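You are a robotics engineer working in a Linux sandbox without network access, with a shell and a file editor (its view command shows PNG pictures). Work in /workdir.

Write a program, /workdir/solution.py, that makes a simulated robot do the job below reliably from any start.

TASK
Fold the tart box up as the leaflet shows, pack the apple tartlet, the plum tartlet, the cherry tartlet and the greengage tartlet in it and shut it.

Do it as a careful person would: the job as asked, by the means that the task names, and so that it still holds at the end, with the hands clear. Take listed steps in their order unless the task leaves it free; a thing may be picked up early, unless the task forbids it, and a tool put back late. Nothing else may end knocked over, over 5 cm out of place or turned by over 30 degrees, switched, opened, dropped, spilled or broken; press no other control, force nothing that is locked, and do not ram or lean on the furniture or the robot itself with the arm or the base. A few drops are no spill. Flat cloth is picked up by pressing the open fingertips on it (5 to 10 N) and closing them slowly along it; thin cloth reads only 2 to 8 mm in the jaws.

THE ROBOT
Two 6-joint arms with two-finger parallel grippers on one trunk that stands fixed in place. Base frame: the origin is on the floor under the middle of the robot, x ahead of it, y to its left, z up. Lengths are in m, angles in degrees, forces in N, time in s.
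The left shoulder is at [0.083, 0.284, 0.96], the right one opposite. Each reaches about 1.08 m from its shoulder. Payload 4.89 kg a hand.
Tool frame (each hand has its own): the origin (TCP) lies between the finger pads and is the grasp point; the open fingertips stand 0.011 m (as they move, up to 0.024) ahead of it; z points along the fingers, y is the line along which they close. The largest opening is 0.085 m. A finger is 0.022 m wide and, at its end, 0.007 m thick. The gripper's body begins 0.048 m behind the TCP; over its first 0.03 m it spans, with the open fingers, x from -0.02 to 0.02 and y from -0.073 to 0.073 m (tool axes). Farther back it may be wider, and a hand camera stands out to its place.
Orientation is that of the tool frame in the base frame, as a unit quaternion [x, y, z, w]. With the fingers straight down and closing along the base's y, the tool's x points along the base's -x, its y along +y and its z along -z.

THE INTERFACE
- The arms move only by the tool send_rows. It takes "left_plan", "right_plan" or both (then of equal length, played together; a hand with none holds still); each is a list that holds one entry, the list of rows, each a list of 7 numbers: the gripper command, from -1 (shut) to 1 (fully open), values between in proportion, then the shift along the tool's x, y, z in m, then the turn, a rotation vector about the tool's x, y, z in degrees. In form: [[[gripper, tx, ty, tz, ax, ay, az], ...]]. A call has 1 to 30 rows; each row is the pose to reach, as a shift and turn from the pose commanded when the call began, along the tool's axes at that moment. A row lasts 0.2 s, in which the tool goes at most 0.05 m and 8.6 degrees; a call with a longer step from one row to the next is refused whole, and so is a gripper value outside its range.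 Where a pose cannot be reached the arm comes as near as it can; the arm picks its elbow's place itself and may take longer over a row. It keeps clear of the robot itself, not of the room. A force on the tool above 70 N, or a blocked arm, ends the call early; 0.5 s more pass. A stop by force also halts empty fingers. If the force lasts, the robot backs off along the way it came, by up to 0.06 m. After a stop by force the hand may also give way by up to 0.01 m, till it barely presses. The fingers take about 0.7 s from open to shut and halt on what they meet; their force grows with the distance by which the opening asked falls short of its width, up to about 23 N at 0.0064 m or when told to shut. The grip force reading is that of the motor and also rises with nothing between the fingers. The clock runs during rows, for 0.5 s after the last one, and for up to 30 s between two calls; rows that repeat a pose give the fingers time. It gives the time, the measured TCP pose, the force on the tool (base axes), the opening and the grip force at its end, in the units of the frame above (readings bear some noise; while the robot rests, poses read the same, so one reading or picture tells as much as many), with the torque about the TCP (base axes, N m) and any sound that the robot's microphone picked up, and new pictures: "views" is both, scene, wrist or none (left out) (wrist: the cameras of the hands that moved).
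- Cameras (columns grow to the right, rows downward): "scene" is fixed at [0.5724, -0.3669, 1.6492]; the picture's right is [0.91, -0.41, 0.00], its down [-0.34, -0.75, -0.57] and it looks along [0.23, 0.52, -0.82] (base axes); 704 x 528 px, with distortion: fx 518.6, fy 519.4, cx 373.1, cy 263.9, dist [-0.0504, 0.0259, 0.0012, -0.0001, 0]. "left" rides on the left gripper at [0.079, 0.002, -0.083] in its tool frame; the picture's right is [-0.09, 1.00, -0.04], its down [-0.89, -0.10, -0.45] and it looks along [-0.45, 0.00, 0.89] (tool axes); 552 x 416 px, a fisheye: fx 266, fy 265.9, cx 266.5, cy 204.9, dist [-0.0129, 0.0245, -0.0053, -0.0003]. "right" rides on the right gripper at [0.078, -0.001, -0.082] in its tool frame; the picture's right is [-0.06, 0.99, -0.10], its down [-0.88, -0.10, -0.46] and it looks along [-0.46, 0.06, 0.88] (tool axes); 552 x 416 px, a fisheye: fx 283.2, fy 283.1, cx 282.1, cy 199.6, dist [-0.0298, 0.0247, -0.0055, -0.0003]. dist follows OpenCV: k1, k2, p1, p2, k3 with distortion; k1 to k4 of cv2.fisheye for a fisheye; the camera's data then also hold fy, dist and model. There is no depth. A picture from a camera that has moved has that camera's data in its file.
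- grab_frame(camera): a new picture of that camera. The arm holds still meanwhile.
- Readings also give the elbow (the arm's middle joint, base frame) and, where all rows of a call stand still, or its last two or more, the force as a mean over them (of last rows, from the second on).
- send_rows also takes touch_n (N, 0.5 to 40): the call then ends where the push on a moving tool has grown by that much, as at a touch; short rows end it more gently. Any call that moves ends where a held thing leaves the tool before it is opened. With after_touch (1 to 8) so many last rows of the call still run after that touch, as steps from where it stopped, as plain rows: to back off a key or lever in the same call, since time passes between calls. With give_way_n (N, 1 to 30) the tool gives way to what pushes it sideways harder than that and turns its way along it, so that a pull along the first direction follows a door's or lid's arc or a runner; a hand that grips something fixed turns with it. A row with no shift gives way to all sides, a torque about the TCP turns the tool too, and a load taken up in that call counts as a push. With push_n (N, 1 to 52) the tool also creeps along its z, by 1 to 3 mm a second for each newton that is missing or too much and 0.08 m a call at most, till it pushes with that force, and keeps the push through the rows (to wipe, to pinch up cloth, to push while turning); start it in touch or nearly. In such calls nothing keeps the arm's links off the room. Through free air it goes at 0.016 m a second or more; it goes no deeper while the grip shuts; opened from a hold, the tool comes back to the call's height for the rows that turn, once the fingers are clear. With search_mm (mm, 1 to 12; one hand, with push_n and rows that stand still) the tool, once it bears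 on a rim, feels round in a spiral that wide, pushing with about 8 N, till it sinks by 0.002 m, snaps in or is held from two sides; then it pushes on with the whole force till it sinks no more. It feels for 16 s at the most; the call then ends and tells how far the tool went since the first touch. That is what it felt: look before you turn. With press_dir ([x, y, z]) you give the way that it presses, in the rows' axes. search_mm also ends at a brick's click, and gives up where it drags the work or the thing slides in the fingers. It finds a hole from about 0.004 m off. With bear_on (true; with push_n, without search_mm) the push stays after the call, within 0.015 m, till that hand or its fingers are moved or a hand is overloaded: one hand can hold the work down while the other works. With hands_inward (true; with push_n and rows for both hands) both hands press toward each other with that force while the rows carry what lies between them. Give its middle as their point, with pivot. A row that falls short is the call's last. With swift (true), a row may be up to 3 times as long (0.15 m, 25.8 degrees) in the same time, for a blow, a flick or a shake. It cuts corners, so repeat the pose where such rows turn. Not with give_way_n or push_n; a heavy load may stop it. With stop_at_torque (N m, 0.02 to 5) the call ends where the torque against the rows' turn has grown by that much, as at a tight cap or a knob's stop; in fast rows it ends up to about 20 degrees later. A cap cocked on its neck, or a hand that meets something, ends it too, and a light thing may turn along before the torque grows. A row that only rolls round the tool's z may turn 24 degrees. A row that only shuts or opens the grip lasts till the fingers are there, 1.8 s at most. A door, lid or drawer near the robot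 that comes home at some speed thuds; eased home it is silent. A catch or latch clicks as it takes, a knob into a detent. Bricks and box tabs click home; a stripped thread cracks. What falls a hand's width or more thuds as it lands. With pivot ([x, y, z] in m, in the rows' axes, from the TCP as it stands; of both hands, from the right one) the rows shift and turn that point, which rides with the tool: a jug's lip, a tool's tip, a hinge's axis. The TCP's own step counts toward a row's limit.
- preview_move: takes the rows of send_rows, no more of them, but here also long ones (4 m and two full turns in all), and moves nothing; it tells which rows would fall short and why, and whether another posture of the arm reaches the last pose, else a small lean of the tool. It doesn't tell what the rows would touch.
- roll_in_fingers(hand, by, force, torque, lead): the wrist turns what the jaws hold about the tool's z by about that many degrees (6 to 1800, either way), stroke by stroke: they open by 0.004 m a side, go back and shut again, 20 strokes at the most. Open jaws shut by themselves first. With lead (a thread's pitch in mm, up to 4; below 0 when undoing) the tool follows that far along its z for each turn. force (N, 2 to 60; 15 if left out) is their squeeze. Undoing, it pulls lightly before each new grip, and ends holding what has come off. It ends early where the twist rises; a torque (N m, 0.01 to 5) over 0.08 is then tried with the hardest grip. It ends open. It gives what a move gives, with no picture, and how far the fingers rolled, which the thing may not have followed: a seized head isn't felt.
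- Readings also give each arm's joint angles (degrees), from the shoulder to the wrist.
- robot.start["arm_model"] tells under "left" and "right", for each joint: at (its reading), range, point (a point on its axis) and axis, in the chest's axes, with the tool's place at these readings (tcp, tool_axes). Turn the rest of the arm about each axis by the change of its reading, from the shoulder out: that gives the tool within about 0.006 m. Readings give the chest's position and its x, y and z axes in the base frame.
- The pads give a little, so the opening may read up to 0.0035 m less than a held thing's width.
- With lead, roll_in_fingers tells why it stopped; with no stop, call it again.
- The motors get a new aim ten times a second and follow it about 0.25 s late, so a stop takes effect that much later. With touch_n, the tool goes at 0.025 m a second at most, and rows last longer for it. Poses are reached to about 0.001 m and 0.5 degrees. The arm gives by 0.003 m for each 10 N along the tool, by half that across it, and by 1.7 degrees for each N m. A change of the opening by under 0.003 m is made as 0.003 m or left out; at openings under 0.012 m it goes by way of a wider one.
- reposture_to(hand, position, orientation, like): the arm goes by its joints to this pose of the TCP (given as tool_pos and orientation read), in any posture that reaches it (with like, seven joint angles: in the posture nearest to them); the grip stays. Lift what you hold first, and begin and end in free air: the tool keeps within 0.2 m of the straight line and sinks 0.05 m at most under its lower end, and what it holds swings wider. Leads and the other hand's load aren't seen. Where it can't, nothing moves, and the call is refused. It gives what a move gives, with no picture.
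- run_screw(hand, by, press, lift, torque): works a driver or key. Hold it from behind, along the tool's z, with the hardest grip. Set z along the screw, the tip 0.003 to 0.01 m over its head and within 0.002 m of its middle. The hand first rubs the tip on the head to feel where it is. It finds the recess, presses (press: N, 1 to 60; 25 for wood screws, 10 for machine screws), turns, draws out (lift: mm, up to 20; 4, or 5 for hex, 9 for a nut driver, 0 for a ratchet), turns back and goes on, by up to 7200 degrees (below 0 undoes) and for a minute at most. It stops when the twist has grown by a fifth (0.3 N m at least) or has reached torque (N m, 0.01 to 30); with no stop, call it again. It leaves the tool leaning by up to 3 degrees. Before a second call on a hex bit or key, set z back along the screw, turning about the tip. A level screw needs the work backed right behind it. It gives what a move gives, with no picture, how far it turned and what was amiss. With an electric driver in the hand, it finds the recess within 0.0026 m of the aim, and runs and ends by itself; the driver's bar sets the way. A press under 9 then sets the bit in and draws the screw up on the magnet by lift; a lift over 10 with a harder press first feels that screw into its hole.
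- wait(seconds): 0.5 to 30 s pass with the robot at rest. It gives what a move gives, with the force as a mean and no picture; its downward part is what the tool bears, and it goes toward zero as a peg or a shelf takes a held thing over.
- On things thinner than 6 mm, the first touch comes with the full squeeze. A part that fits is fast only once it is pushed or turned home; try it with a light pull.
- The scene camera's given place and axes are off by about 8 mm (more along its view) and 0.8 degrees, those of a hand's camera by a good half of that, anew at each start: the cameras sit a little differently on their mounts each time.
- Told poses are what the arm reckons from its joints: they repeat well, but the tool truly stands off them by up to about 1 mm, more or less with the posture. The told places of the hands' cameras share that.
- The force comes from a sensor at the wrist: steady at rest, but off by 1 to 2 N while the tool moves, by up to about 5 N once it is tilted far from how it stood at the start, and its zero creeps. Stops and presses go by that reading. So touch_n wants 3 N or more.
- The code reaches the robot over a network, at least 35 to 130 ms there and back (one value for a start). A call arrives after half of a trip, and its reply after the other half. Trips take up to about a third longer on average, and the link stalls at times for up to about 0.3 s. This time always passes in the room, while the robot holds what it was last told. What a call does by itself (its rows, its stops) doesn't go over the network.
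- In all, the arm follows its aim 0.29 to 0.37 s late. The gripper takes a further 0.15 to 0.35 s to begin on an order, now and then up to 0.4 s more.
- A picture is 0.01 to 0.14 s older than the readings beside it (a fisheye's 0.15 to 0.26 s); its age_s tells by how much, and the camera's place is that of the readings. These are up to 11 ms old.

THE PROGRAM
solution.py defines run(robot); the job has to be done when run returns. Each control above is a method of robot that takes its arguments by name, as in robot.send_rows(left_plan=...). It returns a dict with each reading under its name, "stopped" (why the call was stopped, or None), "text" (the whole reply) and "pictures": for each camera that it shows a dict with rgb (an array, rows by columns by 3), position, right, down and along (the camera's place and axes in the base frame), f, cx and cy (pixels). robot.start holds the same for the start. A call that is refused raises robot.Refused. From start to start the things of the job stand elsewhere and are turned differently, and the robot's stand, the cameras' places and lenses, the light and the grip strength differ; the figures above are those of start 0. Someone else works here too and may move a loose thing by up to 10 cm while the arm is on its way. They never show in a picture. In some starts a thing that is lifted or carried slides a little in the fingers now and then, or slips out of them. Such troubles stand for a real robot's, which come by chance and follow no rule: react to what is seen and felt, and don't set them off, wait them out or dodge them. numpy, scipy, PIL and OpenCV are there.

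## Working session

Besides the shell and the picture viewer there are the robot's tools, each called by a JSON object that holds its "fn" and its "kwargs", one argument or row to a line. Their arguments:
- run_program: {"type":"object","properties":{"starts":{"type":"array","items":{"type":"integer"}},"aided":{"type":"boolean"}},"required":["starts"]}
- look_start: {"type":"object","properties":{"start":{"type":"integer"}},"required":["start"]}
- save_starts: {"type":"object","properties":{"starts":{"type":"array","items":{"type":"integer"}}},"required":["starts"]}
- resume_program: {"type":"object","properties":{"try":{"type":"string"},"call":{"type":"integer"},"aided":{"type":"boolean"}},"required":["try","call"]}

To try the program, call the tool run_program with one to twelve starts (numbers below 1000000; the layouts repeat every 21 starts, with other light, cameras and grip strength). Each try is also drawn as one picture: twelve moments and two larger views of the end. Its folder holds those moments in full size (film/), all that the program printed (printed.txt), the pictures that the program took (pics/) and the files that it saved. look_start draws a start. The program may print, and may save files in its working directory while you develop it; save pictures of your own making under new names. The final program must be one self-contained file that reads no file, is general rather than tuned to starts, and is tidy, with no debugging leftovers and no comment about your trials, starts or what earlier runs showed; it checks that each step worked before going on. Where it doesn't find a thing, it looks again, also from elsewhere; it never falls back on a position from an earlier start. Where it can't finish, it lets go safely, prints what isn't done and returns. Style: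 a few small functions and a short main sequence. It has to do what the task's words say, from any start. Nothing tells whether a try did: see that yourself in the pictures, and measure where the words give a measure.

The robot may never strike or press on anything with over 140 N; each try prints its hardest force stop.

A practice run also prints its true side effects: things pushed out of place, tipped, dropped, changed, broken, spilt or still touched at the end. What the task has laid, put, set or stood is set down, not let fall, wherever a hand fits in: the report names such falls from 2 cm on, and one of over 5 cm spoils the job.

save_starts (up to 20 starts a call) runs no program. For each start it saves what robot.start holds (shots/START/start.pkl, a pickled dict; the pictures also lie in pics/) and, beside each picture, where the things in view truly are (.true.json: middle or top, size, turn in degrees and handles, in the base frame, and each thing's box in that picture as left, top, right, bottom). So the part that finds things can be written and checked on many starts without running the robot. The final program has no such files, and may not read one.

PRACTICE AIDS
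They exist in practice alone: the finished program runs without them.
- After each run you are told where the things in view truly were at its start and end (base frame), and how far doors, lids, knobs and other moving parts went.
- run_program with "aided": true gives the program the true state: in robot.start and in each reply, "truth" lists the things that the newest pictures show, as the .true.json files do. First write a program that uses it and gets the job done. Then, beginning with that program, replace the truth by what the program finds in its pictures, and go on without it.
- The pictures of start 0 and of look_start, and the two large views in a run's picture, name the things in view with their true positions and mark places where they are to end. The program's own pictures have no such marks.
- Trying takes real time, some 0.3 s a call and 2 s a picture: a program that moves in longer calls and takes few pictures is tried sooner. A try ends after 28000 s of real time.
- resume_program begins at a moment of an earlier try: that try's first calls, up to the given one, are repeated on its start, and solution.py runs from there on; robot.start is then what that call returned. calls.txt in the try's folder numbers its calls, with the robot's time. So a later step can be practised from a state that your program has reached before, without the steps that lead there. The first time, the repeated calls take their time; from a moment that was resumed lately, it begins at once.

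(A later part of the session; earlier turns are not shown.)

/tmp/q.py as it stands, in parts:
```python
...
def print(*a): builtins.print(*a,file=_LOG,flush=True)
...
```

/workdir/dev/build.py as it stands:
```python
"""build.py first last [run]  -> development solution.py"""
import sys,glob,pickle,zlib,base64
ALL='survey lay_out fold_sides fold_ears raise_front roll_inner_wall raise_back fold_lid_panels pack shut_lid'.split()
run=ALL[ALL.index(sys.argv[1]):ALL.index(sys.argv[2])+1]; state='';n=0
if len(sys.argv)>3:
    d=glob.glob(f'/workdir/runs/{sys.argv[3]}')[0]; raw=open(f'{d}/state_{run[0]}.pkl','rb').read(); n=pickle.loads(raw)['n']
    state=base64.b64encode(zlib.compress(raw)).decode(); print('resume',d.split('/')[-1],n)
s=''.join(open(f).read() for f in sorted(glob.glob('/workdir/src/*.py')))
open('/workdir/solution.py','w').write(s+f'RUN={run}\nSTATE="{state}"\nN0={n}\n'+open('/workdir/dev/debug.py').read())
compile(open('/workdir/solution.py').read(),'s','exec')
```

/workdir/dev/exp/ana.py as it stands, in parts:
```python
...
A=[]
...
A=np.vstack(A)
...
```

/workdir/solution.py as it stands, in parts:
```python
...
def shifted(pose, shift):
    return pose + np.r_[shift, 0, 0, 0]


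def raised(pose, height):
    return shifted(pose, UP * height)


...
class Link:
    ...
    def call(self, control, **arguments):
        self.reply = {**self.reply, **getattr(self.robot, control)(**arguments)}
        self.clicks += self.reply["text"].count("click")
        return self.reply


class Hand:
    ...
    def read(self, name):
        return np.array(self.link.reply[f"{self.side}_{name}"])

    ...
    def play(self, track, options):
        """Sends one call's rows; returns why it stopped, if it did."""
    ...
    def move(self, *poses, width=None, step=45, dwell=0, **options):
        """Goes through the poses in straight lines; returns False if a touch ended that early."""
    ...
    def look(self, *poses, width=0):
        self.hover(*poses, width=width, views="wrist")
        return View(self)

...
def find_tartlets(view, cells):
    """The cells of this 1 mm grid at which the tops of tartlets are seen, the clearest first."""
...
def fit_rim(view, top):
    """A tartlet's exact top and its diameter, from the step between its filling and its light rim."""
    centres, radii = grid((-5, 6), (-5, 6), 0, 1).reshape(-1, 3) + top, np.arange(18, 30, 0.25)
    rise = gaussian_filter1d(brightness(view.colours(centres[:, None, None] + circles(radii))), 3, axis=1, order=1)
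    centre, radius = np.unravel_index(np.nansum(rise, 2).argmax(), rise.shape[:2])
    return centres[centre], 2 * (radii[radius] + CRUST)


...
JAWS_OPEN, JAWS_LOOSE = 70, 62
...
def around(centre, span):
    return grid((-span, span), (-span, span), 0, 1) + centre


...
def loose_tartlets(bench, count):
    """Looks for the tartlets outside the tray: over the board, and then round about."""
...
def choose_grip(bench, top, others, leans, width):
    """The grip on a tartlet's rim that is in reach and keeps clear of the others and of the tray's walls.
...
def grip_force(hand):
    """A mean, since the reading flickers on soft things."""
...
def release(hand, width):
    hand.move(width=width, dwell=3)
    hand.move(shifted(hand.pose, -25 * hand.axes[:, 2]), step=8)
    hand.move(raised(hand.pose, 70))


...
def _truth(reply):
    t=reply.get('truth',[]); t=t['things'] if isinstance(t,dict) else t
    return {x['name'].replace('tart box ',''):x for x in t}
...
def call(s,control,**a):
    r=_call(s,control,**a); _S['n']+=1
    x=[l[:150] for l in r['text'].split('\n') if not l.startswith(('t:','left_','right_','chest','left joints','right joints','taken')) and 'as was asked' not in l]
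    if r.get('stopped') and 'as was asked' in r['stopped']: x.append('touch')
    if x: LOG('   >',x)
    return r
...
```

{"fn": "run_program", "kwargs": {
  "starts": [116,88,101,95,109],
  "aided": true
}}

```text
start 116: the program ran to its end; ended at 711 s after 426 calls; force stops 0; side effects: apple tartlet broken; picture: runs/103_start116/film.png
truly, at the start (base frame, m): tart box middle [0.791, 0.231, 0.734], turned 173.0 degrees; apple tartlet middle [0.946, -0.165, 0.755], turned -161.0 degrees; tart box inside top [0.791, 0.229, 0.736], turned 173.0 degrees; plum tartlet middle [1.063, -0.243, 0.755], turned 142.0 degrees; cherry tartlet middle [1.013, -0.141, 0.755], turned -121.0 degrees; greengage tartlet middle [1.0, -0.286, 0.755], turned 115.0 degrees; tart box right side middle [0.687, 0.243, 0.734], turned to -0.0 degrees (shut 90.0, open 0.0); tart box right back ear middle [0.674, 0.134, 0.734], turned to 0.0 degrees (shut 90.0, open 0.0); tart box right front ear middle [0.7, 0.352, 0.734], turned to -0.0 degrees (shut 90.0, open 0.0); tart box back wall middle [0.778, 0.122, 0.734], turned to -0.0 degrees (shut 90.0, open 0.0); tart box right lid wing middle [0.672, 0.026, 0.734], turned to 0.0 degrees (shut 90.0, open 0.0); tart box front wall middle [0.804, 0.34, 0.734], turned to -0.0 degrees (shut 90.0, open 0.0); tart box lid middle [0.766, 0.018, 0.734], turned to 0.0 degrees (shut 90.0, open 0.0); tart box wall top middle [0.807, 0.368, 0.734], turned to -0.0 degrees (shut 90.0, open 0.0); tart box left side middle [0.895, 0.218, 0.734], turned to -0.0 degrees (shut 90.0, open 0.0); tart box inner wall middle [0.811, 0.397, 0.734], turned to 0.0 degrees (shut 90.0, open 0.0)
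truly, at the end (base frame, m): tart box middle [0.791, 0.231, 0.734], turned 173.0 degrees; apple tartlet middle [0.992, -0.178, 0.755], turned -169.0 degrees; tart box inside top [0.791, 0.229, 0.736], turned 173.0 degrees; plum tartlet middle [1.091, -0.249, 0.755], turned 132.0 degrees; cherry tartlet middle [1.047, -0.156, 0.755], turned -128.0 degrees; greengage tartlet middle [1.02, -0.302, 0.755], turned 106.0 degrees; pastry board middle [1.034, -0.239, 0.739], turned -163.0 degrees; tart box lid flap middle [0.754, -0.081, 0.734], turned to 0.0 degrees (shut 90.0, open 0.0); tart box left lid wing middle [0.859, 0.003, 0.734], turned to 0.0 degrees (shut 90.0, open 0.0); tart box lid middle [0.766, 0.018, 0.734], turned to -0.0 degrees (shut 90.0, open 0.0); tart box left back ear middle [0.882, 0.11, 0.734], turned to 0.0 degrees (shut 90.0, open 0.0)
truly, parts that move: tart box right side turns from 90 (shut) to 0 (open) degrees: -0 at the start, -0 to -0 on the way, 0 at the end; tart box right back ear turns from 90 (shut) to 0 (open) degrees: 0 at the start, 0 to 0 on the way, 0 at the end; tart box right front ear turns from 90 (shut) to 0 (open) degrees: -0 at the start, -0 to -0 on the way, 0 at the end; tart box back wall turns from 90 (shut) to 0 (open) degrees: -0 at the start, -0 to -0 on the way, 0 at the end; tart box right lid wing turns from 90 (shut) to 0 (open) degrees: 0 at the start, 0 to 0 on the way, 0 at the end; tart box front wall turns from 90 (shut) to 0 (open) degrees: -0 at the start, -0 to -0 on the way, 0 at the end; tart box lid turns from 90 (shut) to 0 (open) degrees: 0 at the start, 0 to 0 on the way, -0 at the end; tart box wall top turns from 90 (shut) to 0 (open) degrees: -0 at the start, -0 to -0 on the way, -0 at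 the end

start 88: the program ran to its end; ended at 881 s after 560 calls; force stops 0; side effects: apple tartlet broken; plum tartlet broken; cherry tartlet broken; greengage tartlet broken; picture: runs/103_start88/film.png
truly, at the start (base frame, m): tart box middle [0.811, 0.059, 0.734], turned -12.0 degrees; apple tartlet middle [0.901, -0.302, 0.754], turned -109.0 degrees; tart box inside top [0.812, 0.061, 0.736], turned -12.0 degrees; plum tartlet middle [0.857, -0.192, 0.754], turned -71.0 degrees; cherry tartlet middle [0.774, -0.299, 0.754], turned 151.0 degrees; greengage tartlet middle [0.766, -0.233, 0.754], turned -67.0 degrees; tart box left side middle [0.709, 0.081, 0.734], turned to -0.0 degrees (shut 90.0, open 0.0); pastry board middle [0.835, -0.253, 0.738], turned 97.0 degrees; tart box left front ear middle [0.686, -0.026, 0.734], turned to -0.0 degrees (shut 90.0, open 0.0); tart box left back ear middle [0.732, 0.188, 0.734], turned to 0.0 degrees (shut 90.0, open 0.0); tart box inner wall middle [0.776, -0.104, 0.734], turned to 0.0 degrees (shut 90.0, open 0.0); tart box wall top middle [0.782, -0.076, 0.734], turned to -0.0 degrees (shut 90.0, open 0.0); tart box left lid wing middle [0.766, 0.292, 0.734], turned to 0.0 degrees (shut 90.0, open 0.0); tart box front wall middle [0.788, -0.048, 0.734], turned to -0.0 degrees (shut 90.0, open 0.0); tart box back wall middle [0.835, 0.166, 0.734], turned to -0.0 degrees (shut 90.0, open 0.0)
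truly, at the end (base frame, m): tart box middle [0.812, 0.059, 0.734], turned -12.0 degrees; apple tartlet middle [0.903, -0.301, 0.754], turned -106.0 degrees; tart box inside top [0.812, 0.06, 0.736], turned -12.0 degrees; plum tartlet middle [0.849, -0.201, 0.754], turned -75.0 degrees; cherry tartlet middle [0.725, -0.321, 0.749], turned 139.0 degrees; greengage tartlet middle [0.753, -0.236, 0.754], turned -60.0 degrees; pastry board middle [0.84, -0.241, 0.738], turned 98.0 degrees; tart box inner wall middle [0.776, -0.105, 0.734], turned to -0.0 degrees (shut 90.0, open 0.0); tart box wall top middle [0.782, -0.077, 0.734], turned to -0.0 degrees (shut 90.0, open 0.0); tart box front wall middle [0.788, -0.049, 0.734], turned to 0.0 degrees (shut 90.0, open 0.0); tart box right front ear middle [0.891, -0.071, 0.734], turned to 0.0 degrees (shut 90.0, open 0.0); tart box left front ear middle [0.686, -0.027, 0.734], turned to 0.0 degrees (shut 90.0, open 0.0); tart box right side middle [0.914, 0.036, 0.734], turned to 0.0 degrees (shut 90.0, open 0.0); tart box left side middle [0.71, 0.081, 0.734], turned to 0.0 degrees (shut 90.0, open 0.0); tart box back wall middle [0.835, 0.166, 0.734], turned to 0.0 degrees (shut 90.0, open 0.0); tart box right back ear middle [0.937, 0.143, 0.734], turned to 0.0 degrees (shut 90.0, open 0.0)
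truly, parts that move: tart box left side turns from 90 (shut) to 0 (open) degrees: -0 at the start, -0 to -0 on the way, 0 at the end; tart box left front ear turns from 90 (shut) to 0 (open) degrees: -0 at the start, -0 to -0 on the way, 0 at the end; tart box left back ear turns from 90 (shut) to 0 (open) degrees: 0 at the start, 0 to 0 on the way, 0 at the end; tart box inner wall turns from 90 (shut) to 0 (open) degrees: 0 at the start, 0 to 0 on the way, -0 at the end; tart box wall top turns from 90 (shut) to 0 (open) degrees: -0 at the start, -0 to -0 on the way, -0 at the end; tart box left lid wing turns from 90 (shut) to 0 (open) degrees: 0 at the start, 0 to 0 on the way, 0 at the end; tart box front wall turns from 90 (shut) to 0 (open) degrees: -0 at the start, -0 to -0 on the way, 0 at the end; tart box back wall turns from 90 (shut) to 0 (open) degrees: -0 at the start, -0 to -0 on the way, 0 at the end

start 101: the program ran to its end; ended at 1324 s after 824 calls; force stops 0; side effects: apple tartlet broken; plum tartlet broken; cherry tartlet broken; greengage tartlet broken; picture: runs/103_start101/film.png
truly, at the start (base frame, m): tart box middle [0.697, 0.223, 0.737], turned -8.0 degrees; apple tartlet middle [0.815, -0.226, 0.759], turned 31.0 degrees; tart box inside top [0.698, 0.225, 0.738], turned -8.0 degrees; plum tartlet middle [0.898, -0.132, 0.759], turned 92.0 degrees; cherry tartlet middle [0.825, -0.062, 0.759], turned 115.0 degrees; greengage tartlet middle [0.745, -0.176, 0.759], turned 64.0 degrees; tart box back wall middle [0.713, 0.332, 0.737], turned to -0.0 degrees (shut 90.0, open 0.0); tart box right side middle [0.801, 0.209, 0.737], turned to -0.0 degrees (shut 90.0, open 0.0); tart box left side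 middle [0.594, 0.238, 0.737], turned to -0.0 degrees (shut 90.0, open 0.0); tart box right back ear middle [0.816, 0.317, 0.737], turned to 0.0 degrees (shut 90.0, open 0.0); tart box left back ear middle [0.609, 0.346, 0.737], turned to 0.0 degrees (shut 90.0, open 0.0); tart box front wall middle [0.682, 0.115, 0.737], turned to -0.0 degrees (shut 90.0, open 0.0); tart box wall top middle [0.678, 0.086, 0.737], turned to -0.0 degrees (shut 90.0, open 0.0); tart box right front ear middle [0.785, 0.1, 0.737], turned to -0.0 degrees (shut 90.0, open 0.0); tart box left front ear middle [0.578, 0.129, 0.737], turned to -0.0 degrees (shut 90.0, open 0.0); tart box lid middle [0.727, 0.436, 0.737], turned to 0.0 degrees (shut 90.0, open 0.0)
truly, at the end (base frame, m): tart box middle [0.697, 0.223, 0.737], turned -8.0 degrees; apple tartlet middle [0.793, -0.225, 0.759], turned 29.0 degrees; tart box inside top [0.698, 0.225, 0.738], turned -8.0 degrees; plum tartlet middle [0.884, -0.143, 0.759], turned 84.0 degrees; cherry tartlet middle [0.814, -0.066, 0.759], turned 109.0 degrees; greengage tartlet middle [0.722, -0.17, 0.759], turned 61.0 degrees; pastry board middle [0.793, -0.168, 0.742], turned 130.0 degrees; tart box inner wall middle [0.674, 0.058, 0.737], turned to 0.0 degrees (shut 90.0, open 0.0); tart box wall top middle [0.678, 0.086, 0.737], turned to 0.0 degrees (shut 90.0, open 0.0); tart box right front ear middle [0.785, 0.1, 0.737], turned to -0.0 degrees (shut 90.0, open 0.0); tart box front wall middle [0.682, 0.115, 0.737], turned to -0.0 degrees (shut 90.0, open 0.0); tart box left front ear middle [0.578, 0.129, 0.737], turned to -0.0 degrees (shut 90.0, open 0.0); tart box right side middle [0.801, 0.209, 0.737], turned to 0.0 degrees (shut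 90.0, open 0.0); tart box left lid wing middle [0.634, 0.452, 0.737], turned to -0.0 degrees (shut 90.0, open 0.0); tart box left back ear middle [0.609, 0.346, 0.737], turned to 0.0 degrees (shut 90.0, open 0.0); tart box left side middle [0.594, 0.238, 0.737], turned to 0.0 degrees (shut 90.0, open 0.0)
truly, parts that move: tart box back wall turns from 90 (shut) to 0 (open) degrees: -0 at the start, -0 to -0 on the way, 0 at the end; tart box right side turns from 90 (shut) to 0 (open) degrees: -0 at the start, -0 to -0 on the way, 0 at the end; tart box left side turns from 90 (shut) to 0 (open) degrees: -0 at the start, -0 to -0 on the way, 0 at the end; tart box right back ear turns from 90 (shut) to 0 (open) degrees: 0 at the start, 0 to 0 on the way, 0 at the end; tart box left back ear turns from 90 (shut) to 0 (open) degrees: 0 at the start, 0 to 0 on the way, 0 at the end; tart box front wall turns from 90 (shut) to 0 (open) degrees: -0 at the start, -0 to -0 on the way, -0 at the end; tart box wall top turns from 90 (shut) to 0 (open) degrees: -0 at the start, -0 to -0 on the way, 0 at the end; tart box right front ear turns from 90 (shut) to 0 (open) degrees: -0 at the start, -0 to -0 on the way, -0 at the end

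start 95: the program ran to its end; ended at 993 s after 632 calls; force stops 0; side effects: plum tartlet broken; cherry tartlet broken; greengage tartlet broken; picture: runs/103_start95/film.png
truly, at the start (base frame, m): tart box middle [0.791, 0.231, 0.734], turned 173.0 degrees; apple tartlet middle [0.946, -0.164, 0.755], turned -161.0 degrees; tart box inside top [0.791, 0.229, 0.736], turned 173.0 degrees; plum tartlet middle [1.063, -0.243, 0.755], turned 142.0 degrees; cherry tartlet middle [1.013, -0.141, 0.755], turned -121.0 degrees; greengage tartlet middle [1.0, -0.286, 0.755], turned 115.0 degrees; tart box right side middle [0.687, 0.243, 0.734], turned to -0.0 degrees (shut 90.0, open 0.0); tart box right front ear middle [0.7, 0.352, 0.734], turned to -0.0 degrees (shut 90.0, open 0.0); tart box right back ear middle [0.674, 0.135, 0.734], turned to 0.0 degrees (shut 90.0, open 0.0); tart box front wall middle [0.804, 0.34, 0.734], turned to -0.0 degrees (shut 90.0, open 0.0); tart box wall top middle [0.807, 0.369, 0.734], turned to -0.0 degrees (shut 90.0, open 0.0); tart box inner wall middle [0.81, 0.397, 0.734], turned to 0.0 degrees (shut 90.0, open 0.0); tart box back wall middle [0.778, 0.122, 0.734], turned to -0.0 degrees (shut 90.0, open 0.0); tart box lid flap middle [0.754, -0.081, 0.734], turned to 0.0 degrees (shut 90.0, open 0.0); tart box left side middle [0.895, 0.219, 0.734], turned to -0.0 degrees (shut 90.0, open 0.0); tart box right lid wing middle [0.672, 0.026, 0.734], turned to 0.0 degrees (shut 90.0, open 0.0)
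truly, at the end (base frame, m): tart box middle [0.791, 0.231, 0.734], turned 173.0 degrees; apple tartlet middle [0.957, -0.194, 0.755], turned -161.0 degrees; tart box inside top [0.791, 0.229, 0.736], turned 173.0 degrees; plum tartlet middle [1.071, -0.242, 0.755], turned 140.0 degrees; cherry tartlet middle [1.023, -0.138, 0.755], turned -122.0 degrees; greengage tartlet middle [1.001, -0.283, 0.755], turned 121.0 degrees; pastry board middle [1.007, -0.223, 0.739], turned -154.0 degrees; tart box lid flap middle [0.754, -0.081, 0.734], turned to 0.0 degrees (shut 90.0, open 0.0); tart box left lid wing middle [0.859, 0.004, 0.734], turned to 0.0 degrees (shut 90.0, open 0.0); tart box lid middle [0.766, 0.018, 0.734], turned to -0.0 degrees (shut 90.0, open 0.0); tart box left back ear middle [0.882, 0.11, 0.734], turned to 0.0 degrees (shut 90.0, open 0.0)
truly, parts that move: tart box right side turns from 90 (shut) to 0 (open) degrees: -0 at the start, -0 to -0 on the way, 0 at the end; tart box right front ear turns from 90 (shut) to 0 (open) degrees: -0 at the start, -0 to -0 on the way, -0 at the end; tart box right back ear turns from 90 (shut) to 0 (open) degrees: 0 at the start, 0 to 0 on the way, 0 at the end; tart box front wall turns from 90 (shut) to 0 (open) degrees: -0 at the start, -0 to -0 on the way, -0 at the end; tart box wall top turns from 90 (shut) to 0 (open) degrees: -0 at the start, -0 to -0 on the way, 0 at the end; tart box inner wall turns from 90 (shut) to 0 (open) degrees: 0 at the start, 0 to 0 on the way, 0 at the end; tart box back wall turns from 90 (shut) to 0 (open) degrees: -0 at the start, -0 to -0 on the way, 0 at the end; tart box lid flap turns from 90 (shut) to 0 (open) degrees: 0 at the start, 0 to 0 on the way, 0 at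 the end

start 109: the program ran to its end; ended at 1691 s after 1107 calls; force stops 0; side effects: apple tartlet broken; cherry tartlet broken; picture: runs/103_start109/film.png
truly, at the start (base frame, m): tart box middle [0.811, 0.059, 0.734], turned -12.0 degrees; apple tartlet middle [0.901, -0.302, 0.754], turned -109.0 degrees; tart box inside top [0.812, 0.061, 0.736], turned -12.0 degrees; plum tartlet middle [0.857, -0.192, 0.754], turned -71.0 degrees; cherry tartlet middle [0.774, -0.299, 0.754], turned 151.0 degrees; greengage tartlet middle [0.766, -0.233, 0.754], turned -67.0 degrees; pastry board middle [0.835, -0.253, 0.738], turned 97.0 degrees; tart box left side middle [0.709, 0.081, 0.734], turned to -0.0 degrees (shut 90.0, open 0.0); tart box left front ear middle [0.686, -0.026, 0.734], turned to -0.0 degrees (shut 90.0, open 0.0); tart box inner wall middle [0.776, -0.104, 0.734], turned to 0.0 degrees (shut 90.0, open 0.0); tart box left back ear middle [0.732, 0.188, 0.734], turned to 0.0 degrees (shut 90.0, open 0.0); tart box wall top middle [0.782, -0.076, 0.734], turned to -0.0 degrees (shut 90.0, open 0.0); tart box front wall middle [0.788, -0.048, 0.734], turned to -0.0 degrees (shut 90.0, open 0.0); tart box back wall middle [0.835, 0.166, 0.734], turned to -0.0 degrees (shut 90.0, open 0.0); tart box left lid wing middle [0.766, 0.292, 0.734], turned to 0.0 degrees (shut 90.0, open 0.0); tart box right front ear middle [0.89, -0.071, 0.734], turned to -0.0 degrees (shut 90.0, open 0.0)
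truly, at the end (base frame, m): tart box middle [0.811, 0.059, 0.734], turned -12.0 degrees; apple tartlet middle [0.899, -0.287, 0.754], turned -105.0 degrees; tart box inside top [0.812, 0.061, 0.736], turned -12.0 degrees; plum tartlet middle [0.856, -0.179, 0.754], turned -75.0 degrees; cherry tartlet middle [0.779, -0.288, 0.754], turned 150.0 degrees; greengage tartlet middle [0.773, -0.221, 0.754], turned -60.0 degrees; pastry board middle [0.837, -0.252, 0.738], turned 98.0 degrees; tart box inner wall middle [0.776, -0.104, 0.734], turned to 0.0 degrees (shut 90.0, open 0.0); tart box wall top middle [0.782, -0.076, 0.734], turned to 0.0 degrees (shut 90.0, open 0.0); tart box front wall middle [0.788, -0.048, 0.734], turned to -0.0 degrees (shut 90.0, open 0.0); tart box right front ear middle [0.89, -0.071, 0.734], turned to -0.0 degrees (shut 90.0, open 0.0); tart box left front ear middle [0.686, -0.026, 0.734], turned to -0.0 degrees (shut 90.0, open 0.0); tart box right side middle [0.914, 0.037, 0.734], turned to 0.0 degrees (shut 90.0, open 0.0); tart box left side middle [0.709, 0.081, 0.734], turned to 0.0 degrees (shut 90.0, open 0.0); tart box back wall middle [0.835, 0.166, 0.734], turned to 0.0 degrees (shut 90.0, open 0.0); tart box right back ear middle [0.937, 0.144, 0.734], turned to 0.0 degrees (shut 90.0, open 0.0)
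truly, parts that move: tart box left side turns from 90 (shut) to 0 (open) degrees: -0 at the start, -0 to -0 on the way, 0 at the end; tart box left front ear turns from 90 (shut) to 0 (open) degrees: -0 at the start, -0 to -0 on the way, -0 at the end; tart box inner wall turns from 90 (shut) to 0 (open) degrees: 0 at the start, 0 to 0 on the way, 0 at the end; tart box left back ear turns from 90 (shut) to 0 (open) degrees: 0 at the start, 0 to 0 on the way, 0 at the end; tart box wall top turns from 90 (shut) to 0 (open) degrees: -0 at the start, -0 to -0 on the way, 0 at the end; tart box front wall turns from 90 (shut) to 0 (open) degrees: -0 at the start, -0 to -0 on the way, -0 at the end; tart box back wall turns from 90 (shut) to 0 (open) degrees: -0 at the start, -0 to -0 on the way, 0 at the end; tart box left lid wing turns from 90 (shut) to 0 (open) degrees: 0 at the start, 0 to 0 on the way, 0 at the end
```

```bash
cd /workdir && cat >> dev/exp/ana.py <<'EOF'
if A.shape[1]>14:
    a=A[A[:,15]>=0]
    for lo,hi in((.35,.5),(.5,.7),(.7,1),(1,9)):
        b=a[(a[:,11]>=lo)&(a[:,11]<hi)]; print('follow-up pre',lo,len(b),int(b[:,15].sum()),'force',b[:,14].mean().round(2),'over',(b[:,13]-b[:,6]+3).mean().round(2))
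EOF
python dev/exp/ana.py 103
```

```text
101 148 events 13 dents [4, 6, 6, 6] lean [12, 12, 12, 12] ev [2, 2, 2, 7] force 0.82 over 0.1
109 200 events 13 dents [6, 0, 6, 2] lean [12, 12, 12, 12] ev [5, 3, 2, 3] force 0.93 over 0.25
116 76 events 8 dents [6, 6] lean [12, 28] ev [4, 4] force 0.84 over 0.08
88 98 events 10 dents [6, 6, 6, 6] lean [12, 12, 12, 12] ev [3, 5, 2, 0] force 0.79 over 0.06
95 114 events 4 dents [6, 6, 6] lean [28, 20, 12] ev [0, 1, 3] force 0.82 over 0.05
travel 14.0 126 event 0.10 over<-.6 0.16 lowforce 0.27 mean over 0.12
travel 18.0 110 event 0.09 over<-.6 0.13 lowforce 0.32 mean over 0.12
travel 22.0 118 event 0.06 over<-.6 0.14 lowforce 0.34 mean over 0.13
travel 26.0 135 event 0.07 over<-.6 0.19 lowforce 0.26 mean over 0.08
travel 30.0 147 event 0.07 over<-.6 0.10 lowforce 0.29 mean over 0.20
depth 3.0 155 event 0.06 force 0.65
depth 3.5 140 event 0.06 force 0.87
depth 4.0 177 event 0.07 force 1.09
depth 4.5 162 event 0.12 force 1.29
depth 5.0 2 event 0.00 force 1.04
follow-up pre 0.35 36 1 force 1.99 over -0.03
follow-up pre 0.5 37 1 force 2.07 over -0.14
follow-up pre 0.7 46 6 force 2.58 over 0.72
follow-up pre 1 150 28 force 3.27 over 0.53
```

```bash
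cd /workdir && cat > dev/exp/mass.py <<'EOF'

def mass(b):
    h=b.right
    b.left.move(raised(b.left.pose,150),b.left.aside)
    out=open('mass.txt','w')
    loose_tartlets(b,1)
    T={n:np.array(t['centre'])*1000+[0,0,10] for n,t in _truth(b.link.reply).items() if 'tartlet' in n}
    stops=[0]; play=h.play
    def counted(*a):
        r=play(*a); stops[0]+='left the tool' in r; return r
    h.play=counted
    for name,top in T.items():
        depth={'ap':3,'pl':3.5,'ch':4,'gr':4.5}[name[:2]]
        others=[t for t in T.values() if t is not top]; D=None
        grip=choose_grip(b,top,others,range(12,47,2),JAWS_OPEN)
        for block in range(6):
            view=h.look(raised(grip,80),raised(grip,36),width=JAWS_OPEN)
            seen=find_tartlets(view,around(top,50))
            if not seen or np.linalg.norm(seen[0]-top)>25:
                t=_truth(b.link.reply).get(name)
                if not t: break
                top=np.array(t['centre'])*1000+[0,0,10]; grip=choose_grip(b,top,others,range(12,47,2),JAWS_OPEN); continue
            middle,d=fit_rim(view,seen[0]); D=D or d
            grip=shifted(grip,middle-top); top=middle
            h.move(raised(grip,20),step=10); h.move(grip,step=2.5,touch_n=4); row=[]
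            for i in range(1 if block<2 else 8):
                if i: h.move(width=JAWS_OPEN,dwell=2)
                stops[0]=0; h.move(width=D-depth,dwell=4); row.append(f"{grip_force(h):.1f}"+'!'*stops[0])
            w=h.read('opening')*1000; stops[0]=0
            up=raised(grip,8); h.move(up,step=4,dwell=2); f1=grip_force(h)
            back=shifted(up,-6*h.axes[:,2])
            h.move(*[back,up]*25); f2=grip_force(h)
            t=_truth(b.link.call('grab_frame',camera='right')).get(name)
            print(name[:2],D,d,depth,' '.join(row),f'| w {w:.1f} lift {f1:.1f} {f2:.1f}'+'!'*stops[0],t and (round(t['centre'][2]*1000+10-T[name][2]),t['tilt']),file=out,flush=True)
            h.move(grip,step=2.5,touch_n=4)
            release(h,JAWS_OPEN)
EOF
python dev/build.py survey survey && sed -i "s/^RUN=.*/RUN=['survey','mass']/" solution.py && cat dev/exp/mass.py >> solution.py
```

```text
(no output)
```

{"fn": "run_program", "kwargs": {
  "starts": [116,88,101,109,100],
  "aided": true
}}

```text
start 116: the program ran to its end; ended at 1487 s after 902 calls; force stops 0; side effects: none; picture: runs/104_start116/film.png
truly, at the start (base frame, m): tart box middle [0.791, 0.231, 0.734], turned 173.0 degrees; apple tartlet middle [0.946, -0.165, 0.755], turned -161.0 degrees; tart box inside top [0.791, 0.229, 0.736], turned 173.0 degrees; plum tartlet middle [1.063, -0.243, 0.755], turned 142.0 degrees; cherry tartlet middle [1.013, -0.141, 0.755], turned -121.0 degrees; greengage tartlet middle [1.0, -0.286, 0.755], turned 115.0 degrees; tart box right side middle [0.687, 0.243, 0.734], turned to -0.0 degrees (shut 90.0, open 0.0); tart box right back ear middle [0.674, 0.134, 0.734], turned to 0.0 degrees (shut 90.0, open 0.0); tart box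 right front ear middle [0.7, 0.352, 0.734], turned to -0.0 degrees (shut 90.0, open 0.0); tart box back wall middle [0.778, 0.122, 0.734], turned to -0.0 degrees (shut 90.0, open 0.0); tart box right lid wing middle [0.672, 0.026, 0.734], turned to 0.0 degrees (shut 90.0, open 0.0); tart box front wall middle [0.804, 0.34, 0.734], turned to -0.0 degrees (shut 90.0, open 0.0); tart box lid middle [0.766, 0.018, 0.734], turned to 0.0 degrees (shut 90.0, open 0.0); tart box wall top middle [0.807, 0.368, 0.734], turned to -0.0 degrees (shut 90.0, open 0.0); tart box left side middle [0.895, 0.218, 0.734], turned to -0.0 degrees (shut 90.0, open 0.0); tart box inner wall middle [0.811, 0.397, 0.734], turned to 0.0 degrees (shut 90.0, open 0.0)
truly, at the end (base frame, m): tart box middle [0.791, 0.23, 0.734], turned 173.0 degrees; apple tartlet middle [0.971, -0.172, 0.755], turned -162.0 degrees; tart box inside top [0.791, 0.229, 0.736], turned 173.0 degrees; plum tartlet middle [1.078, -0.262, 0.755], turned 133.0 degrees; cherry tartlet middle [1.038, -0.154, 0.755], turned -127.0 degrees; greengage tartlet middle [1.022, -0.293, 0.755], turned 124.0 degrees; pastry board middle [1.004, -0.22, 0.739], turned -154.0 degrees; tart box lid flap middle [0.754, -0.081, 0.734], turned to 0.0 degrees (shut 90.0, open 0.0); tart box left lid wing middle [0.859, 0.003, 0.734], turned to 0.0 degrees (shut 90.0, open 0.0); tart box lid middle [0.766, 0.018, 0.734], turned to 0.0 degrees (shut 90.0, open 0.0); tart box left back ear middle [0.882, 0.11, 0.734], turned to 0.0 degrees (shut 90.0, open 0.0)
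truly, parts that move: tart box right side turns from 90 (shut) to 0 (open) degrees: -0 at the start, -0 to -0 on the way, 0 at the end; tart box right back ear turns from 90 (shut) to 0 (open) degrees: 0 at the start, 0 to 0 on the way, 0 at the end; tart box right front ear turns from 90 (shut) to 0 (open) degrees: -0 at the start, -0 to -0 on the way, 0 at the end; tart box back wall turns from 90 (shut) to 0 (open) degrees: -0 at the start, -0 to -0 on the way, -0 at the end; tart box right lid wing turns from 90 (shut) to 0 (open) degrees: 0 at the start, 0 to 0 on the way, 0 at the end; tart box front wall turns from 90 (shut) to 0 (open) degrees: -0 at the start, -0 to -0 on the way, 0 at the end; tart box lid turns from 90 (shut) to 0 (open) degrees: 0 at the start, 0 to 0 on the way, 0 at the end; tart box wall top turns from 90 (shut) to 0 (open) degrees: -0 at the start, -0 to -0 on the way, -0 at the end

start 88: the program ran to its end; ended at 1345 s after 850 calls; force stops 0; side effects: none; picture: runs/104_start88/film.png
truly, at the start (base frame, m): tart box middle [0.811, 0.059, 0.734], turned -12.0 degrees; apple tartlet middle [0.901, -0.302, 0.754], turned -109.0 degrees; tart box inside top [0.812, 0.061, 0.736], turned -12.0 degrees; plum tartlet middle [0.857, -0.192, 0.754], turned -71.0 degrees; cherry tartlet middle [0.774, -0.299, 0.754], turned 151.0 degrees; greengage tartlet middle [0.766, -0.233, 0.754], turned -67.0 degrees; tart box left side middle [0.709, 0.081, 0.734], turned to -0.0 degrees (shut 90.0, open 0.0); pastry board middle [0.835, -0.253, 0.738], turned 97.0 degrees; tart box left front ear middle [0.686, -0.026, 0.734], turned to -0.0 degrees (shut 90.0, open 0.0); tart box left back ear middle [0.732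, 0.188, 0.734], turned to 0.0 degrees (shut 90.0, open 0.0); tart box inner wall middle [0.776, -0.104, 0.734], turned to 0.0 degrees (shut 90.0, open 0.0); tart box wall top middle [0.782, -0.076, 0.734], turned to -0.0 degrees (shut 90.0, open 0.0); tart box left lid wing middle [0.766, 0.292, 0.734], turned to 0.0 degrees (shut 90.0, open 0.0); tart box front wall middle [0.788, -0.048, 0.734], turned to -0.0 degrees (shut 90.0, open 0.0); tart box back wall middle [0.835, 0.166, 0.734], turned to -0.0 degrees (shut 90.0, open 0.0)
truly, at the end (base frame, m): tart box middle [0.812, 0.059, 0.734], turned -12.0 degrees; apple tartlet middle [0.882, -0.346, 0.748], turned -100.0 degrees; tart box inside top [0.812, 0.061, 0.736], turned -12.0 degrees; plum tartlet middle [0.854, -0.221, 0.754], turned -75.0 degrees; cherry tartlet middle [0.753, -0.321, 0.754], turned 150.0 degrees; greengage tartlet middle [0.745, -0.253, 0.754], turned -60.0 degrees; pastry board middle [0.837, -0.251, 0.738], turned 98.0 degrees; tart box inner wall middle [0.776, -0.104, 0.734], turned to -0.0 degrees (shut 90.0, open 0.0); tart box wall top middle [0.782, -0.077, 0.734], turned to -0.0 degrees (shut 90.0, open 0.0); tart box front wall middle [0.788, -0.048, 0.734], turned to 0.0 degrees (shut 90.0, open 0.0); tart box right front ear middle [0.89, -0.071, 0.734], turned to 0.0 degrees (shut 90.0, open 0.0); tart box left front ear middle [0.686, -0.026, 0.734], turned to 0.0 degrees (shut 90.0, open 0.0); tart box right side middle [0.914, 0.037, 0.734], turned to 0.0 degrees (shut 90.0, open 0.0); tart box left side middle [0.709, 0.081, 0.734], turned to 0.0 degrees (shut 90.0, open 0.0)
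truly, parts that move: tart box left side turns from 90 (shut) to 0 (open) degrees: -0 at the start, -0 to -0 on the way, 0 at the end; tart box left front ear turns from 90 (shut) to 0 (open) degrees: -0 at the start, -0 to -0 on the way, 0 at the end; tart box left back ear turns from 90 (shut) to 0 (open) degrees: 0 at the start, 0 to 0 on the way, 0 at the end; tart box inner wall turns from 90 (shut) to 0 (open) degrees: 0 at the start, 0 to 0 on the way, -0 at the end; tart box wall top turns from 90 (shut) to 0 (open) degrees: -0 at the start, -0 to -0 on the way, -0 at the end; tart box left lid wing turns from 90 (shut) to 0 (open) degrees: 0 at the start, 0 to 0 on the way, 0 at the end; tart box front wall turns from 90 (shut) to 0 (open) degrees: -0 at the start, -0 to -0 on the way, 0 at the end; tart box back wall turns from 90 (shut) to 0 (open) degrees: -0 at the start, -0 to -0 on the way, 0 at the end

start 101: the program ran to its end; ended at 1475 s after 898 calls; force stops 0; side effects: none; picture: runs/104_start101/film.png
truly, at the start (base frame, m): tart box middle [0.697, 0.223, 0.737], turned -8.0 degrees; apple tartlet middle [0.815, -0.226, 0.759], turned 31.0 degrees; tart box inside top [0.698, 0.225, 0.738], turned -8.0 degrees; plum tartlet middle [0.898, -0.132, 0.759], turned 92.0 degrees; cherry tartlet middle [0.825, -0.062, 0.759], turned 115.0 degrees; greengage tartlet middle [0.745, -0.176, 0.759], turned 64.0 degrees; tart box back wall middle [0.713, 0.332, 0.737], turned to -0.0 degrees (shut 90.0, open 0.0); tart box right side middle [0.801, 0.209, 0.737], turned to -0.0 degrees (shut 90.0, open 0.0); tart box left side middle [0.594, 0.238, 0.737], turned to -0.0 degrees (shut 90.0, open 0.0); tart box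 right back ear middle [0.816, 0.317, 0.737], turned to 0.0 degrees (shut 90.0, open 0.0); tart box left back ear middle [0.609, 0.346, 0.737], turned to 0.0 degrees (shut 90.0, open 0.0); tart box front wall middle [0.682, 0.115, 0.737], turned to -0.0 degrees (shut 90.0, open 0.0); tart box wall top middle [0.678, 0.086, 0.737], turned to -0.0 degrees (shut 90.0, open 0.0); tart box right front ear middle [0.785, 0.1, 0.737], turned to -0.0 degrees (shut 90.0, open 0.0); tart box left front ear middle [0.578, 0.129, 0.737], turned to -0.0 degrees (shut 90.0, open 0.0); tart box lid middle [0.727, 0.436, 0.737], turned to 0.0 degrees (shut 90.0, open 0.0)
truly, at the end (base frame, m): tart box middle [0.697, 0.223, 0.737], turned -8.0 degrees; apple tartlet middle [0.815, -0.219, 0.759], turned 33.0 degrees; tart box inside top [0.698, 0.225, 0.738], turned -8.0 degrees; plum tartlet middle [0.903, -0.126, 0.759], turned 87.0 degrees; cherry tartlet middle [0.824, -0.057, 0.759], turned 112.0 degrees; greengage tartlet middle [0.746, -0.17, 0.759], turned 67.0 degrees; pastry board middle [0.811, -0.158, 0.742], turned 134.0 degrees; tart box inner wall middle [0.674, 0.058, 0.737], turned to 0.0 degrees (shut 90.0, open 0.0); tart box wall top middle [0.678, 0.086, 0.737], turned to 0.0 degrees (shut 90.0, open 0.0); tart box right front ear middle [0.785, 0.1, 0.737], turned to -0.0 degrees (shut 90.0, open 0.0); tart box front wall middle [0.682, 0.115, 0.737], turned to -0.0 degrees (shut 90.0, open 0.0); tart box left front ear middle [0.578, 0.129, 0.737], turned to -0.0 degrees (shut 90.0, open 0.0); tart box right side middle [0.801, 0.209, 0.737], turned to 0.0 degrees (shut 90.0, open 0.0); tart box left lid wing middle [0.634, 0.452, 0.737], turned to 0.0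 degrees (shut 90.0, open 0.0); tart box left back ear middle [0.609, 0.346, 0.737], turned to 0.0 degrees (shut 90.0, open 0.0)
truly, parts that move: tart box back wall turns from 90 (shut) to 0 (open) degrees: -0 at the start, -0 to -0 on the way, 0 at the end; tart box right side turns from 90 (shut) to 0 (open) degrees: -0 at the start, -0 to -0 on the way, 0 at the end; tart box left side turns from 90 (shut) to 0 (open) degrees: -0 at the start, -0 to -0 on the way, 0 at the end; tart box right back ear turns from 90 (shut) to 0 (open) degrees: 0 at the start, 0 to 0 on the way, 0 at the end; tart box left back ear turns from 90 (shut) to 0 (open) degrees: 0 at the start, 0 to 0 on the way, 0 at the end; tart box front wall turns from 90 (shut) to 0 (open) degrees: -0 at the start, -0 to -0 on the way, -0 at the end; tart box wall top turns from 90 (shut) to 0 (open) degrees: -0 at the start, -0 to -0 on the way, 0 at the end; tart box right front ear turns from 90 (shut) to 0 (open) degrees: -0 at the start, -0 to -0 on the way, -0 at the end

start 109: the program ran to its end; ended at 1429 s after 904 calls; force stops 0; side effects: none; picture: runs/104_start109/film.png
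truly, at the start (base frame, m): tart box middle [0.811, 0.059, 0.734], turned -12.0 degrees; apple tartlet middle [0.901, -0.302, 0.754], turned -109.0 degrees; tart box inside top [0.812, 0.061, 0.736], turned -12.0 degrees; plum tartlet middle [0.857, -0.192, 0.754], turned -71.0 degrees; cherry tartlet middle [0.774, -0.299, 0.754], turned 151.0 degrees; greengage tartlet middle [0.766, -0.233, 0.754], turned -67.0 degrees; pastry board middle [0.835, -0.253, 0.738], turned 97.0 degrees; tart box left side middle [0.709, 0.081, 0.734], turned to -0.0 degrees (shut 90.0, open 0.0); tart box left front ear middle [0.686, -0.026, 0.734], turned to -0.0 degrees (shut 90.0, open 0.0); tart box inner wall middle [0.776, -0.104, 0.734], turned to 0.0 degrees (shut 90.0, open 0.0); tart box left back ear middle [0.732, 0.188, 0.734], turned to 0.0 degrees (shut 90.0, open 0.0); tart box wall top middle [0.782, -0.076, 0.734], turned to -0.0 degrees (shut 90.0, open 0.0); tart box front wall middle [0.788, -0.048, 0.734], turned to -0.0 degrees (shut 90.0, open 0.0); tart box back wall middle [0.835, 0.166, 0.734], turned to -0.0 degrees (shut 90.0, open 0.0); tart box left lid wing middle [0.766, 0.292, 0.734], turned to 0.0 degrees (shut 90.0, open 0.0); tart box right front ear middle [0.89, -0.071, 0.734], turned to -0.0 degrees (shut 90.0, open 0.0)
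truly, at the end (base frame, m): tart box middle [0.811, 0.059, 0.734], turned -12.0 degrees; apple tartlet middle [0.898, -0.292, 0.754], turned -105.0 degrees; tart box inside top [0.812, 0.061, 0.736], turned -12.0 degrees; plum tartlet middle [0.855, -0.18, 0.754], turned -75.0 degrees; cherry tartlet middle [0.784, -0.293, 0.754], turned 150.0 degrees; greengage tartlet middle [0.774, -0.22, 0.754], turned -60.0 degrees; pastry board middle [0.835, -0.253, 0.738], turned 97.0 degrees; tart box inner wall middle [0.776, -0.104, 0.734], turned to 0.0 degrees (shut 90.0, open 0.0); tart box wall top middle [0.782, -0.076, 0.734], turned to 0.0 degrees (shut 90.0, open 0.0); tart box front wall middle [0.788, -0.048, 0.734], turned to -0.0 degrees (shut 90.0, open 0.0); tart box right front ear middle [0.89, -0.071, 0.734], turned to -0.0 degrees (shut 90.0, open 0.0); tart box left front ear middle [0.686, -0.026, 0.734], turned to -0.0 degrees (shut 90.0, open 0.0); tart box right side middle [0.914, 0.037, 0.734], turned to 0.0 degrees (shut 90.0, open 0.0); tart box left side middle [0.709, 0.081, 0.734], turned to 0.0 degrees (shut 90.0, open 0.0); tart box back wall middle [0.835, 0.166, 0.734], turned to 0.0 degrees (shut 90.0, open 0.0); tart box right back ear middle [0.937, 0.144, 0.734], turned to 0.0 degrees (shut 90.0, open 0.0)
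truly, parts that move: tart box left side turns from 90 (shut) to 0 (open) degrees: -0 at the start, -0 to -0 on the way, 0 at the end; tart box left front ear turns from 90 (shut) to 0 (open) degrees: -0 at the start, -0 to -0 on the way, -0 at the end; tart box inner wall turns from 90 (shut) to 0 (open) degrees: 0 at the start, 0 to 0 on the way, 0 at the end; tart box left back ear turns from 90 (shut) to 0 (open) degrees: 0 at the start, 0 to 0 on the way, 0 at the end; tart box wall top turns from 90 (shut) to 0 (open) degrees: -0 at the start, -0 to -0 on the way, 0 at the end; tart box front wall turns from 90 (shut) to 0 (open) degrees: -0 at the start, -0 to -0 on the way, -0 at the end; tart box back wall turns from 90 (shut) to 0 (open) degrees: -0 at the start, -0 to -0 on the way, 0 at the end; tart box left lid wing turns from 90 (shut) to 0 (open) degrees: 0 at the start, 0 to 0 on the way, 0 at the end

start 100: the program ran to its end; ended at 1456 s after 899 calls; force stops 0; side effects: none; picture: runs/104_start100/film.png
truly, at the start (base frame, m): tart box middle [0.772, 0.359, 0.739], turned 46.0 degrees; apple tartlet middle [0.942, -0.089, 0.759], turned 175.0 degrees; tart box inside top [0.771, 0.36, 0.741], turned 46.0 degrees; plum tartlet middle [1.015, -0.03, 0.759], turned 84.0 degrees; cherry tartlet middle [0.952, 0.048, 0.759], turned 83.0 degrees; greengage tartlet middle [0.892, -0.023, 0.759], turned 96.0 degrees; tart box left back ear middle [0.621, 0.359, 0.739], turned to 0.0 degrees (shut 90.0, open 0.0); tart box left side middle [0.699, 0.283, 0.739], turned to 0.0 degrees (shut 90.0, open 0.0); tart box back wall middle [0.693, 0.435, 0.739], turned to -0.0 degrees (shut 90.0, open 0.0); tart box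 left lid wing middle [0.55, 0.442, 0.739], turned to 0.0 degrees (shut 90.0, open 0.0); tart box lid middle [0.617, 0.507, 0.739], turned to -0.0 degrees (shut 90.0, open 0.0); tart box right back ear middle [0.766, 0.51, 0.739], turned to 0.0 degrees (shut 90.0, open 0.0); tart box left front ear middle [0.779, 0.207, 0.739], turned to -0.0 degrees (shut 90.0, open 0.0); tart box right side middle [0.844, 0.434, 0.739], turned to -0.0 degrees (shut 90.0, open 0.0); tart box front wall middle [0.851, 0.283, 0.739], turned to -0.0 degrees (shut 90.0, open 0.0); tart box right lid wing middle [0.68, 0.578, 0.739], turned to 0.0 degrees (shut 90.0, open 0.0)
truly, at the end (base frame, m): tart box middle [0.772, 0.359, 0.739], turned 46.0 degrees; apple tartlet middle [0.936, -0.089, 0.759], turned 177.0 degrees; tart box inside top [0.771, 0.36, 0.741], turned 46.0 degrees; plum tartlet middle [1.037, -0.005, 0.759], turned 81.0 degrees; cherry tartlet middle [0.963, 0.069, 0.759], turned 87.0 degrees; greengage tartlet middle [0.883, -0.014, 0.759], turned 91.0 degrees; pastry board middle [0.955, -0.004, 0.744], turned 42.0 degrees; tart box left front ear middle [0.779, 0.207, 0.739], turned to 0.0 degrees (shut 90.0, open 0.0); tart box inner wall middle [0.893, 0.243, 0.739], turned to -0.0 degrees (shut 90.0, open 0.0); tart box wall top middle [0.872, 0.263, 0.739], turned to -0.0 degrees (shut 90.0, open 0.0); tart box front wall middle [0.851, 0.283, 0.739], turned to 0.0 degrees (shut 90.0, open 0.0); tart box lid flap middle [0.546, 0.577, 0.739], turned to 0.0 degrees (shut 90.0, open 0.0); tart box left side middle [0.7, 0.283, 0.739], turned to 0.0 degrees (shut 90.0, open 0.0); tart box left lid wing middle [0.55, 0.442, 0.739], turned to 0.0 degrees (shut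 90.0, open 0.0); tart box lid middle [0.618, 0.507, 0.739], turned to -0.0 degrees (shut 90.0, open 0.0); tart box right front ear middle [0.924, 0.358, 0.739], turned to 0.0 degrees (shut 90.0, open 0.0)
truly, parts that move: tart box left back ear turns from 90 (shut) to 0 (open) degrees: 0 at the start, 0 to 0 on the way, 0 at the end; tart box left side turns from 90 (shut) to 0 (open) degrees: 0 at the start, 0 to 0 on the way, 0 at the end; tart box back wall turns from 90 (shut) to 0 (open) degrees: -0 at the start, -0 to -0 on the way, 0 at the end; tart box left lid wing turns from 90 (shut) to 0 (open) degrees: 0 at the start, 0 to 0 on the way, 0 at the end; tart box lid turns from 90 (shut) to 0 (open) degrees: -0 at the start, -0 to -0 on the way, -0 at the end; tart box right back ear turns from 90 (shut) to 0 (open) degrees: 0 at the start, 0 to 0 on the way, 0 at the end; tart box left front ear turns from 90 (shut) to 0 (open) degrees: -0 at the start, -0 to -0 on the way, 0 at the end; tart box right side turns from 90 (shut) to 0 (open) degrees: -0 at the start, -0 to -0 on the way, 0 at the end
```

```bash
cd /workdir && for f in runs/104*/mass.txt; do echo $f; python - $f <<'EOF'
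import sys,re,collections
import numpy as np
R=collections.OrderedDict()
for l in open(sys.argv[1]):
    a,b=l.split('|'); p=a.split(); q=b.split()
    R.setdefault((p[0],p[1],p[3]),[]).append(f"{a.count('!') or ''}{'!' if '!' in a else ''}{p[-1].strip('!')}/{q[3]}/{q[4]}={''.join(q[5:])}")
for k,v in R.items(): print(*k,*v)
EOF
done
```

```text
runs/104_start100/mass.txt
ap 53.5 3 0.3/1.0/1.3=(0,0) 0.2/0.8/0.4=(0,0) 0.1/0.6/0.5=(2,0) 0.0/0.5/0.6=(1,1) 0.1/0.4/0.3=(0,0) 0.1/0.5/0.4=(0,0)
pl 53.0 3.5 1.0/1.1/0.9=(8,0) 1!0.6/0.3/0.6=(8,0) 1!0.3/0.3/0.3=(8,3) 0.6/0.2/0.5=(8,0) 1!0.4/0.5/0.3=(8,0) 0.4/0.3/0.5=(8,1)
ch 53.0 4 1.0/1.1/1.3=(8,0) 1.1/0.4/0.4=(8,0) 0.4/0.3/0.5=(9,0) 1!0.3/0.3/0.2=(6,12) 0.1/0.5/0.5=(5,6) 0.4/1.1/1.3=(2,4)
gr 52.5 4.5 1.6/1.4/1.0=(8,0) 1.1/1.0/1.0=(9,0) 2!0.5/0.4/0.6=(9,0) 1!0.6/0.3/0.2=(7,0) 0.5/1.1/0.4=(0,0) 0.4/0.2/0.3=(0,0)
runs/104_start101/mass.txt
ap 51.5 3 0.5/0.4/0.3=(9,0) 0.4/0.2/0.7=(9,0) 0.2/0.3/0.1=(10,0) 1!0.3/0.5/0.1=(8,0) 0.3/0.2/0.3=(9,0) 0.3/0.4/0.2=(9,0)
pl 51.0 3.5 0.5/0.3/0.3=(8,0) 0.3/0.1/0.5=(8,0) 0.3/0.1/0.3=(9,0) 0.2/1.2/1.7=(0,0) 0.1/0.2/0.7=(4,9) 0.2/0.6/0.6=(1,3)
ch 51.0 4 0.9/0.2/0.6=(8,0) 0.4/0.5/0.3=(9,0) 2!0.6/0.3/0.2=(8,0) 1!0.4/0.1/0.3=(7,0) 0.3/0.3/0.4=(8,0) 0.4/0.3/0.4=(8,0)
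gr 51.5 4.5 0.9/0.9/0.8=(9,0) 1!0.4/0.2/0.5=(7,0) 0.5/0.8/0.5=(8,0) 1!0.2/0.5/0.4=(9,0) 0.3/0.4/0.4=(10,0) 0.3/0.2/0.2=(10,0)
runs/104_start109/mass.txt
ap 50.0 3 0.9/0.6/0.4=(8,0) 0.5/0.5/0.4=(8,0) 0.3/0.4/0.3=(8,1) 0.2/0.3/0.6=(3,6) 0.3/0.5/0.7=(8,0) 0.5/0.6/0.3=(5,9)
pl 49.5 3.5 2.3/2.2/2.2=(8,0) 2.3/2.4/2.1=(9,0) 2!1.3/1.0/0.9=(8,0) 5!0.9/0.6/0.7=(8,0) 1!1.4/1.2/1.3=(8,0) 2!0.9/0.4/0.9=(8,0)
ch 50.0 4 2.2/2.3/2.5=(9,0) 1!0.4/0.3/0.2=(9,0) 0.7/0.6/0.5=(8,0) 1.0/0.6/0.7=(8,0) 0.6/0.2/0.6=(8,1) 0.2/0.3/0.4=(8,0)
gr 50.0 4.5 2.1/1.6/1.7=(8,0) 2.1/1.7/1.7=(8,0) 1.4/0.8/1.0=(8,0) 1!0.5/0.8/0.7=(8,0) 0.4/0.4/0.2=(9,2) 0.3/0.6/0.5=(8,1)
runs/104_start116/mass.txt
ap 50.5 3 0.7/0.2/0.3=(8,0) 0.1/0.2/0.3=(8,0) 0.8/0.4/0.4=(8,0) 0.3/0.2/0.7=(10,0) 0.2/0.4/0.5=(7,1) 0.7/0.4/0.2=(8,0)
pl 50.0 3.5 1.5/0.7/0.7=(7,0) 1.1/0.9/0.9=(7,0) 1!0.7/0.3/0.4=(8,0) 0.8/0.3/0.5=(5,6) 0.5/0.3/0.4=(7,6) 0.4/0.4/0.4=(9,1)
ch 50.0 4 1.4/1.0/1.4=(8,0) 1.3/1.2/1.0!=(8,0) 3!0.4/0.8/0.8=(8,0) 1!0.3/0.5/0.6=(8,0) 1!0.6/0.3/0.5=(8,0) 1!0.3/1.0/0.7=(8,0)
gr 50.5 4.5 1.6/1.1/1.0=(7,0) 1.0/0.9/1.1=(9,0) 2!0.5/0.3/0.5=(9,0) 0.3/0.4/0.3=(9,0) 0.3/0.1/0.3=(8,0) 0.3/0.3/0.2=(9,0)
runs/104_start88/mass.txt
ap 50.5 3 0.4/0.5/0.3=(8,0) 0.4/0.4/0.5=(8,0) 0.3/0.5/0.3=(4,5) 0.1/0.2/0.0=(0,1) 0.5/0.1/0.1=(-4,22)
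pl 50.0 3.5 0.4/0.3/0.4=(8,0) 0.6/0.4/0.7=(8,0) 0.4/0.3/0.3=(8,3) 0.4/0.1/0.6=(8,0) 0.5/0.2/0.3=(7,4) 0.8/0.3/0.4=(5,6)
ch 50.0 4 1!0.5/0.2/0.5=(6,4) 0.3/0.4/0.2=(4,7) 0.1/0.2/0.7=(1,2) 0.1/0.5/0.2=(1,3) 0.1/0.3/0.6=(3,3) 0.1/0.2/0.4=(3,5)
gr 50.5 4.5 0.9/0.7/0.7=(8,0) 0.3/0.6/0.5=(8,0) 1!0.2/0.1/0.1=(0,0) 0.0/0.1/0.3=(0,0) 0.0/0.1/0.2=(0,0) 0.1/0.1/0.1=(0,0)
```

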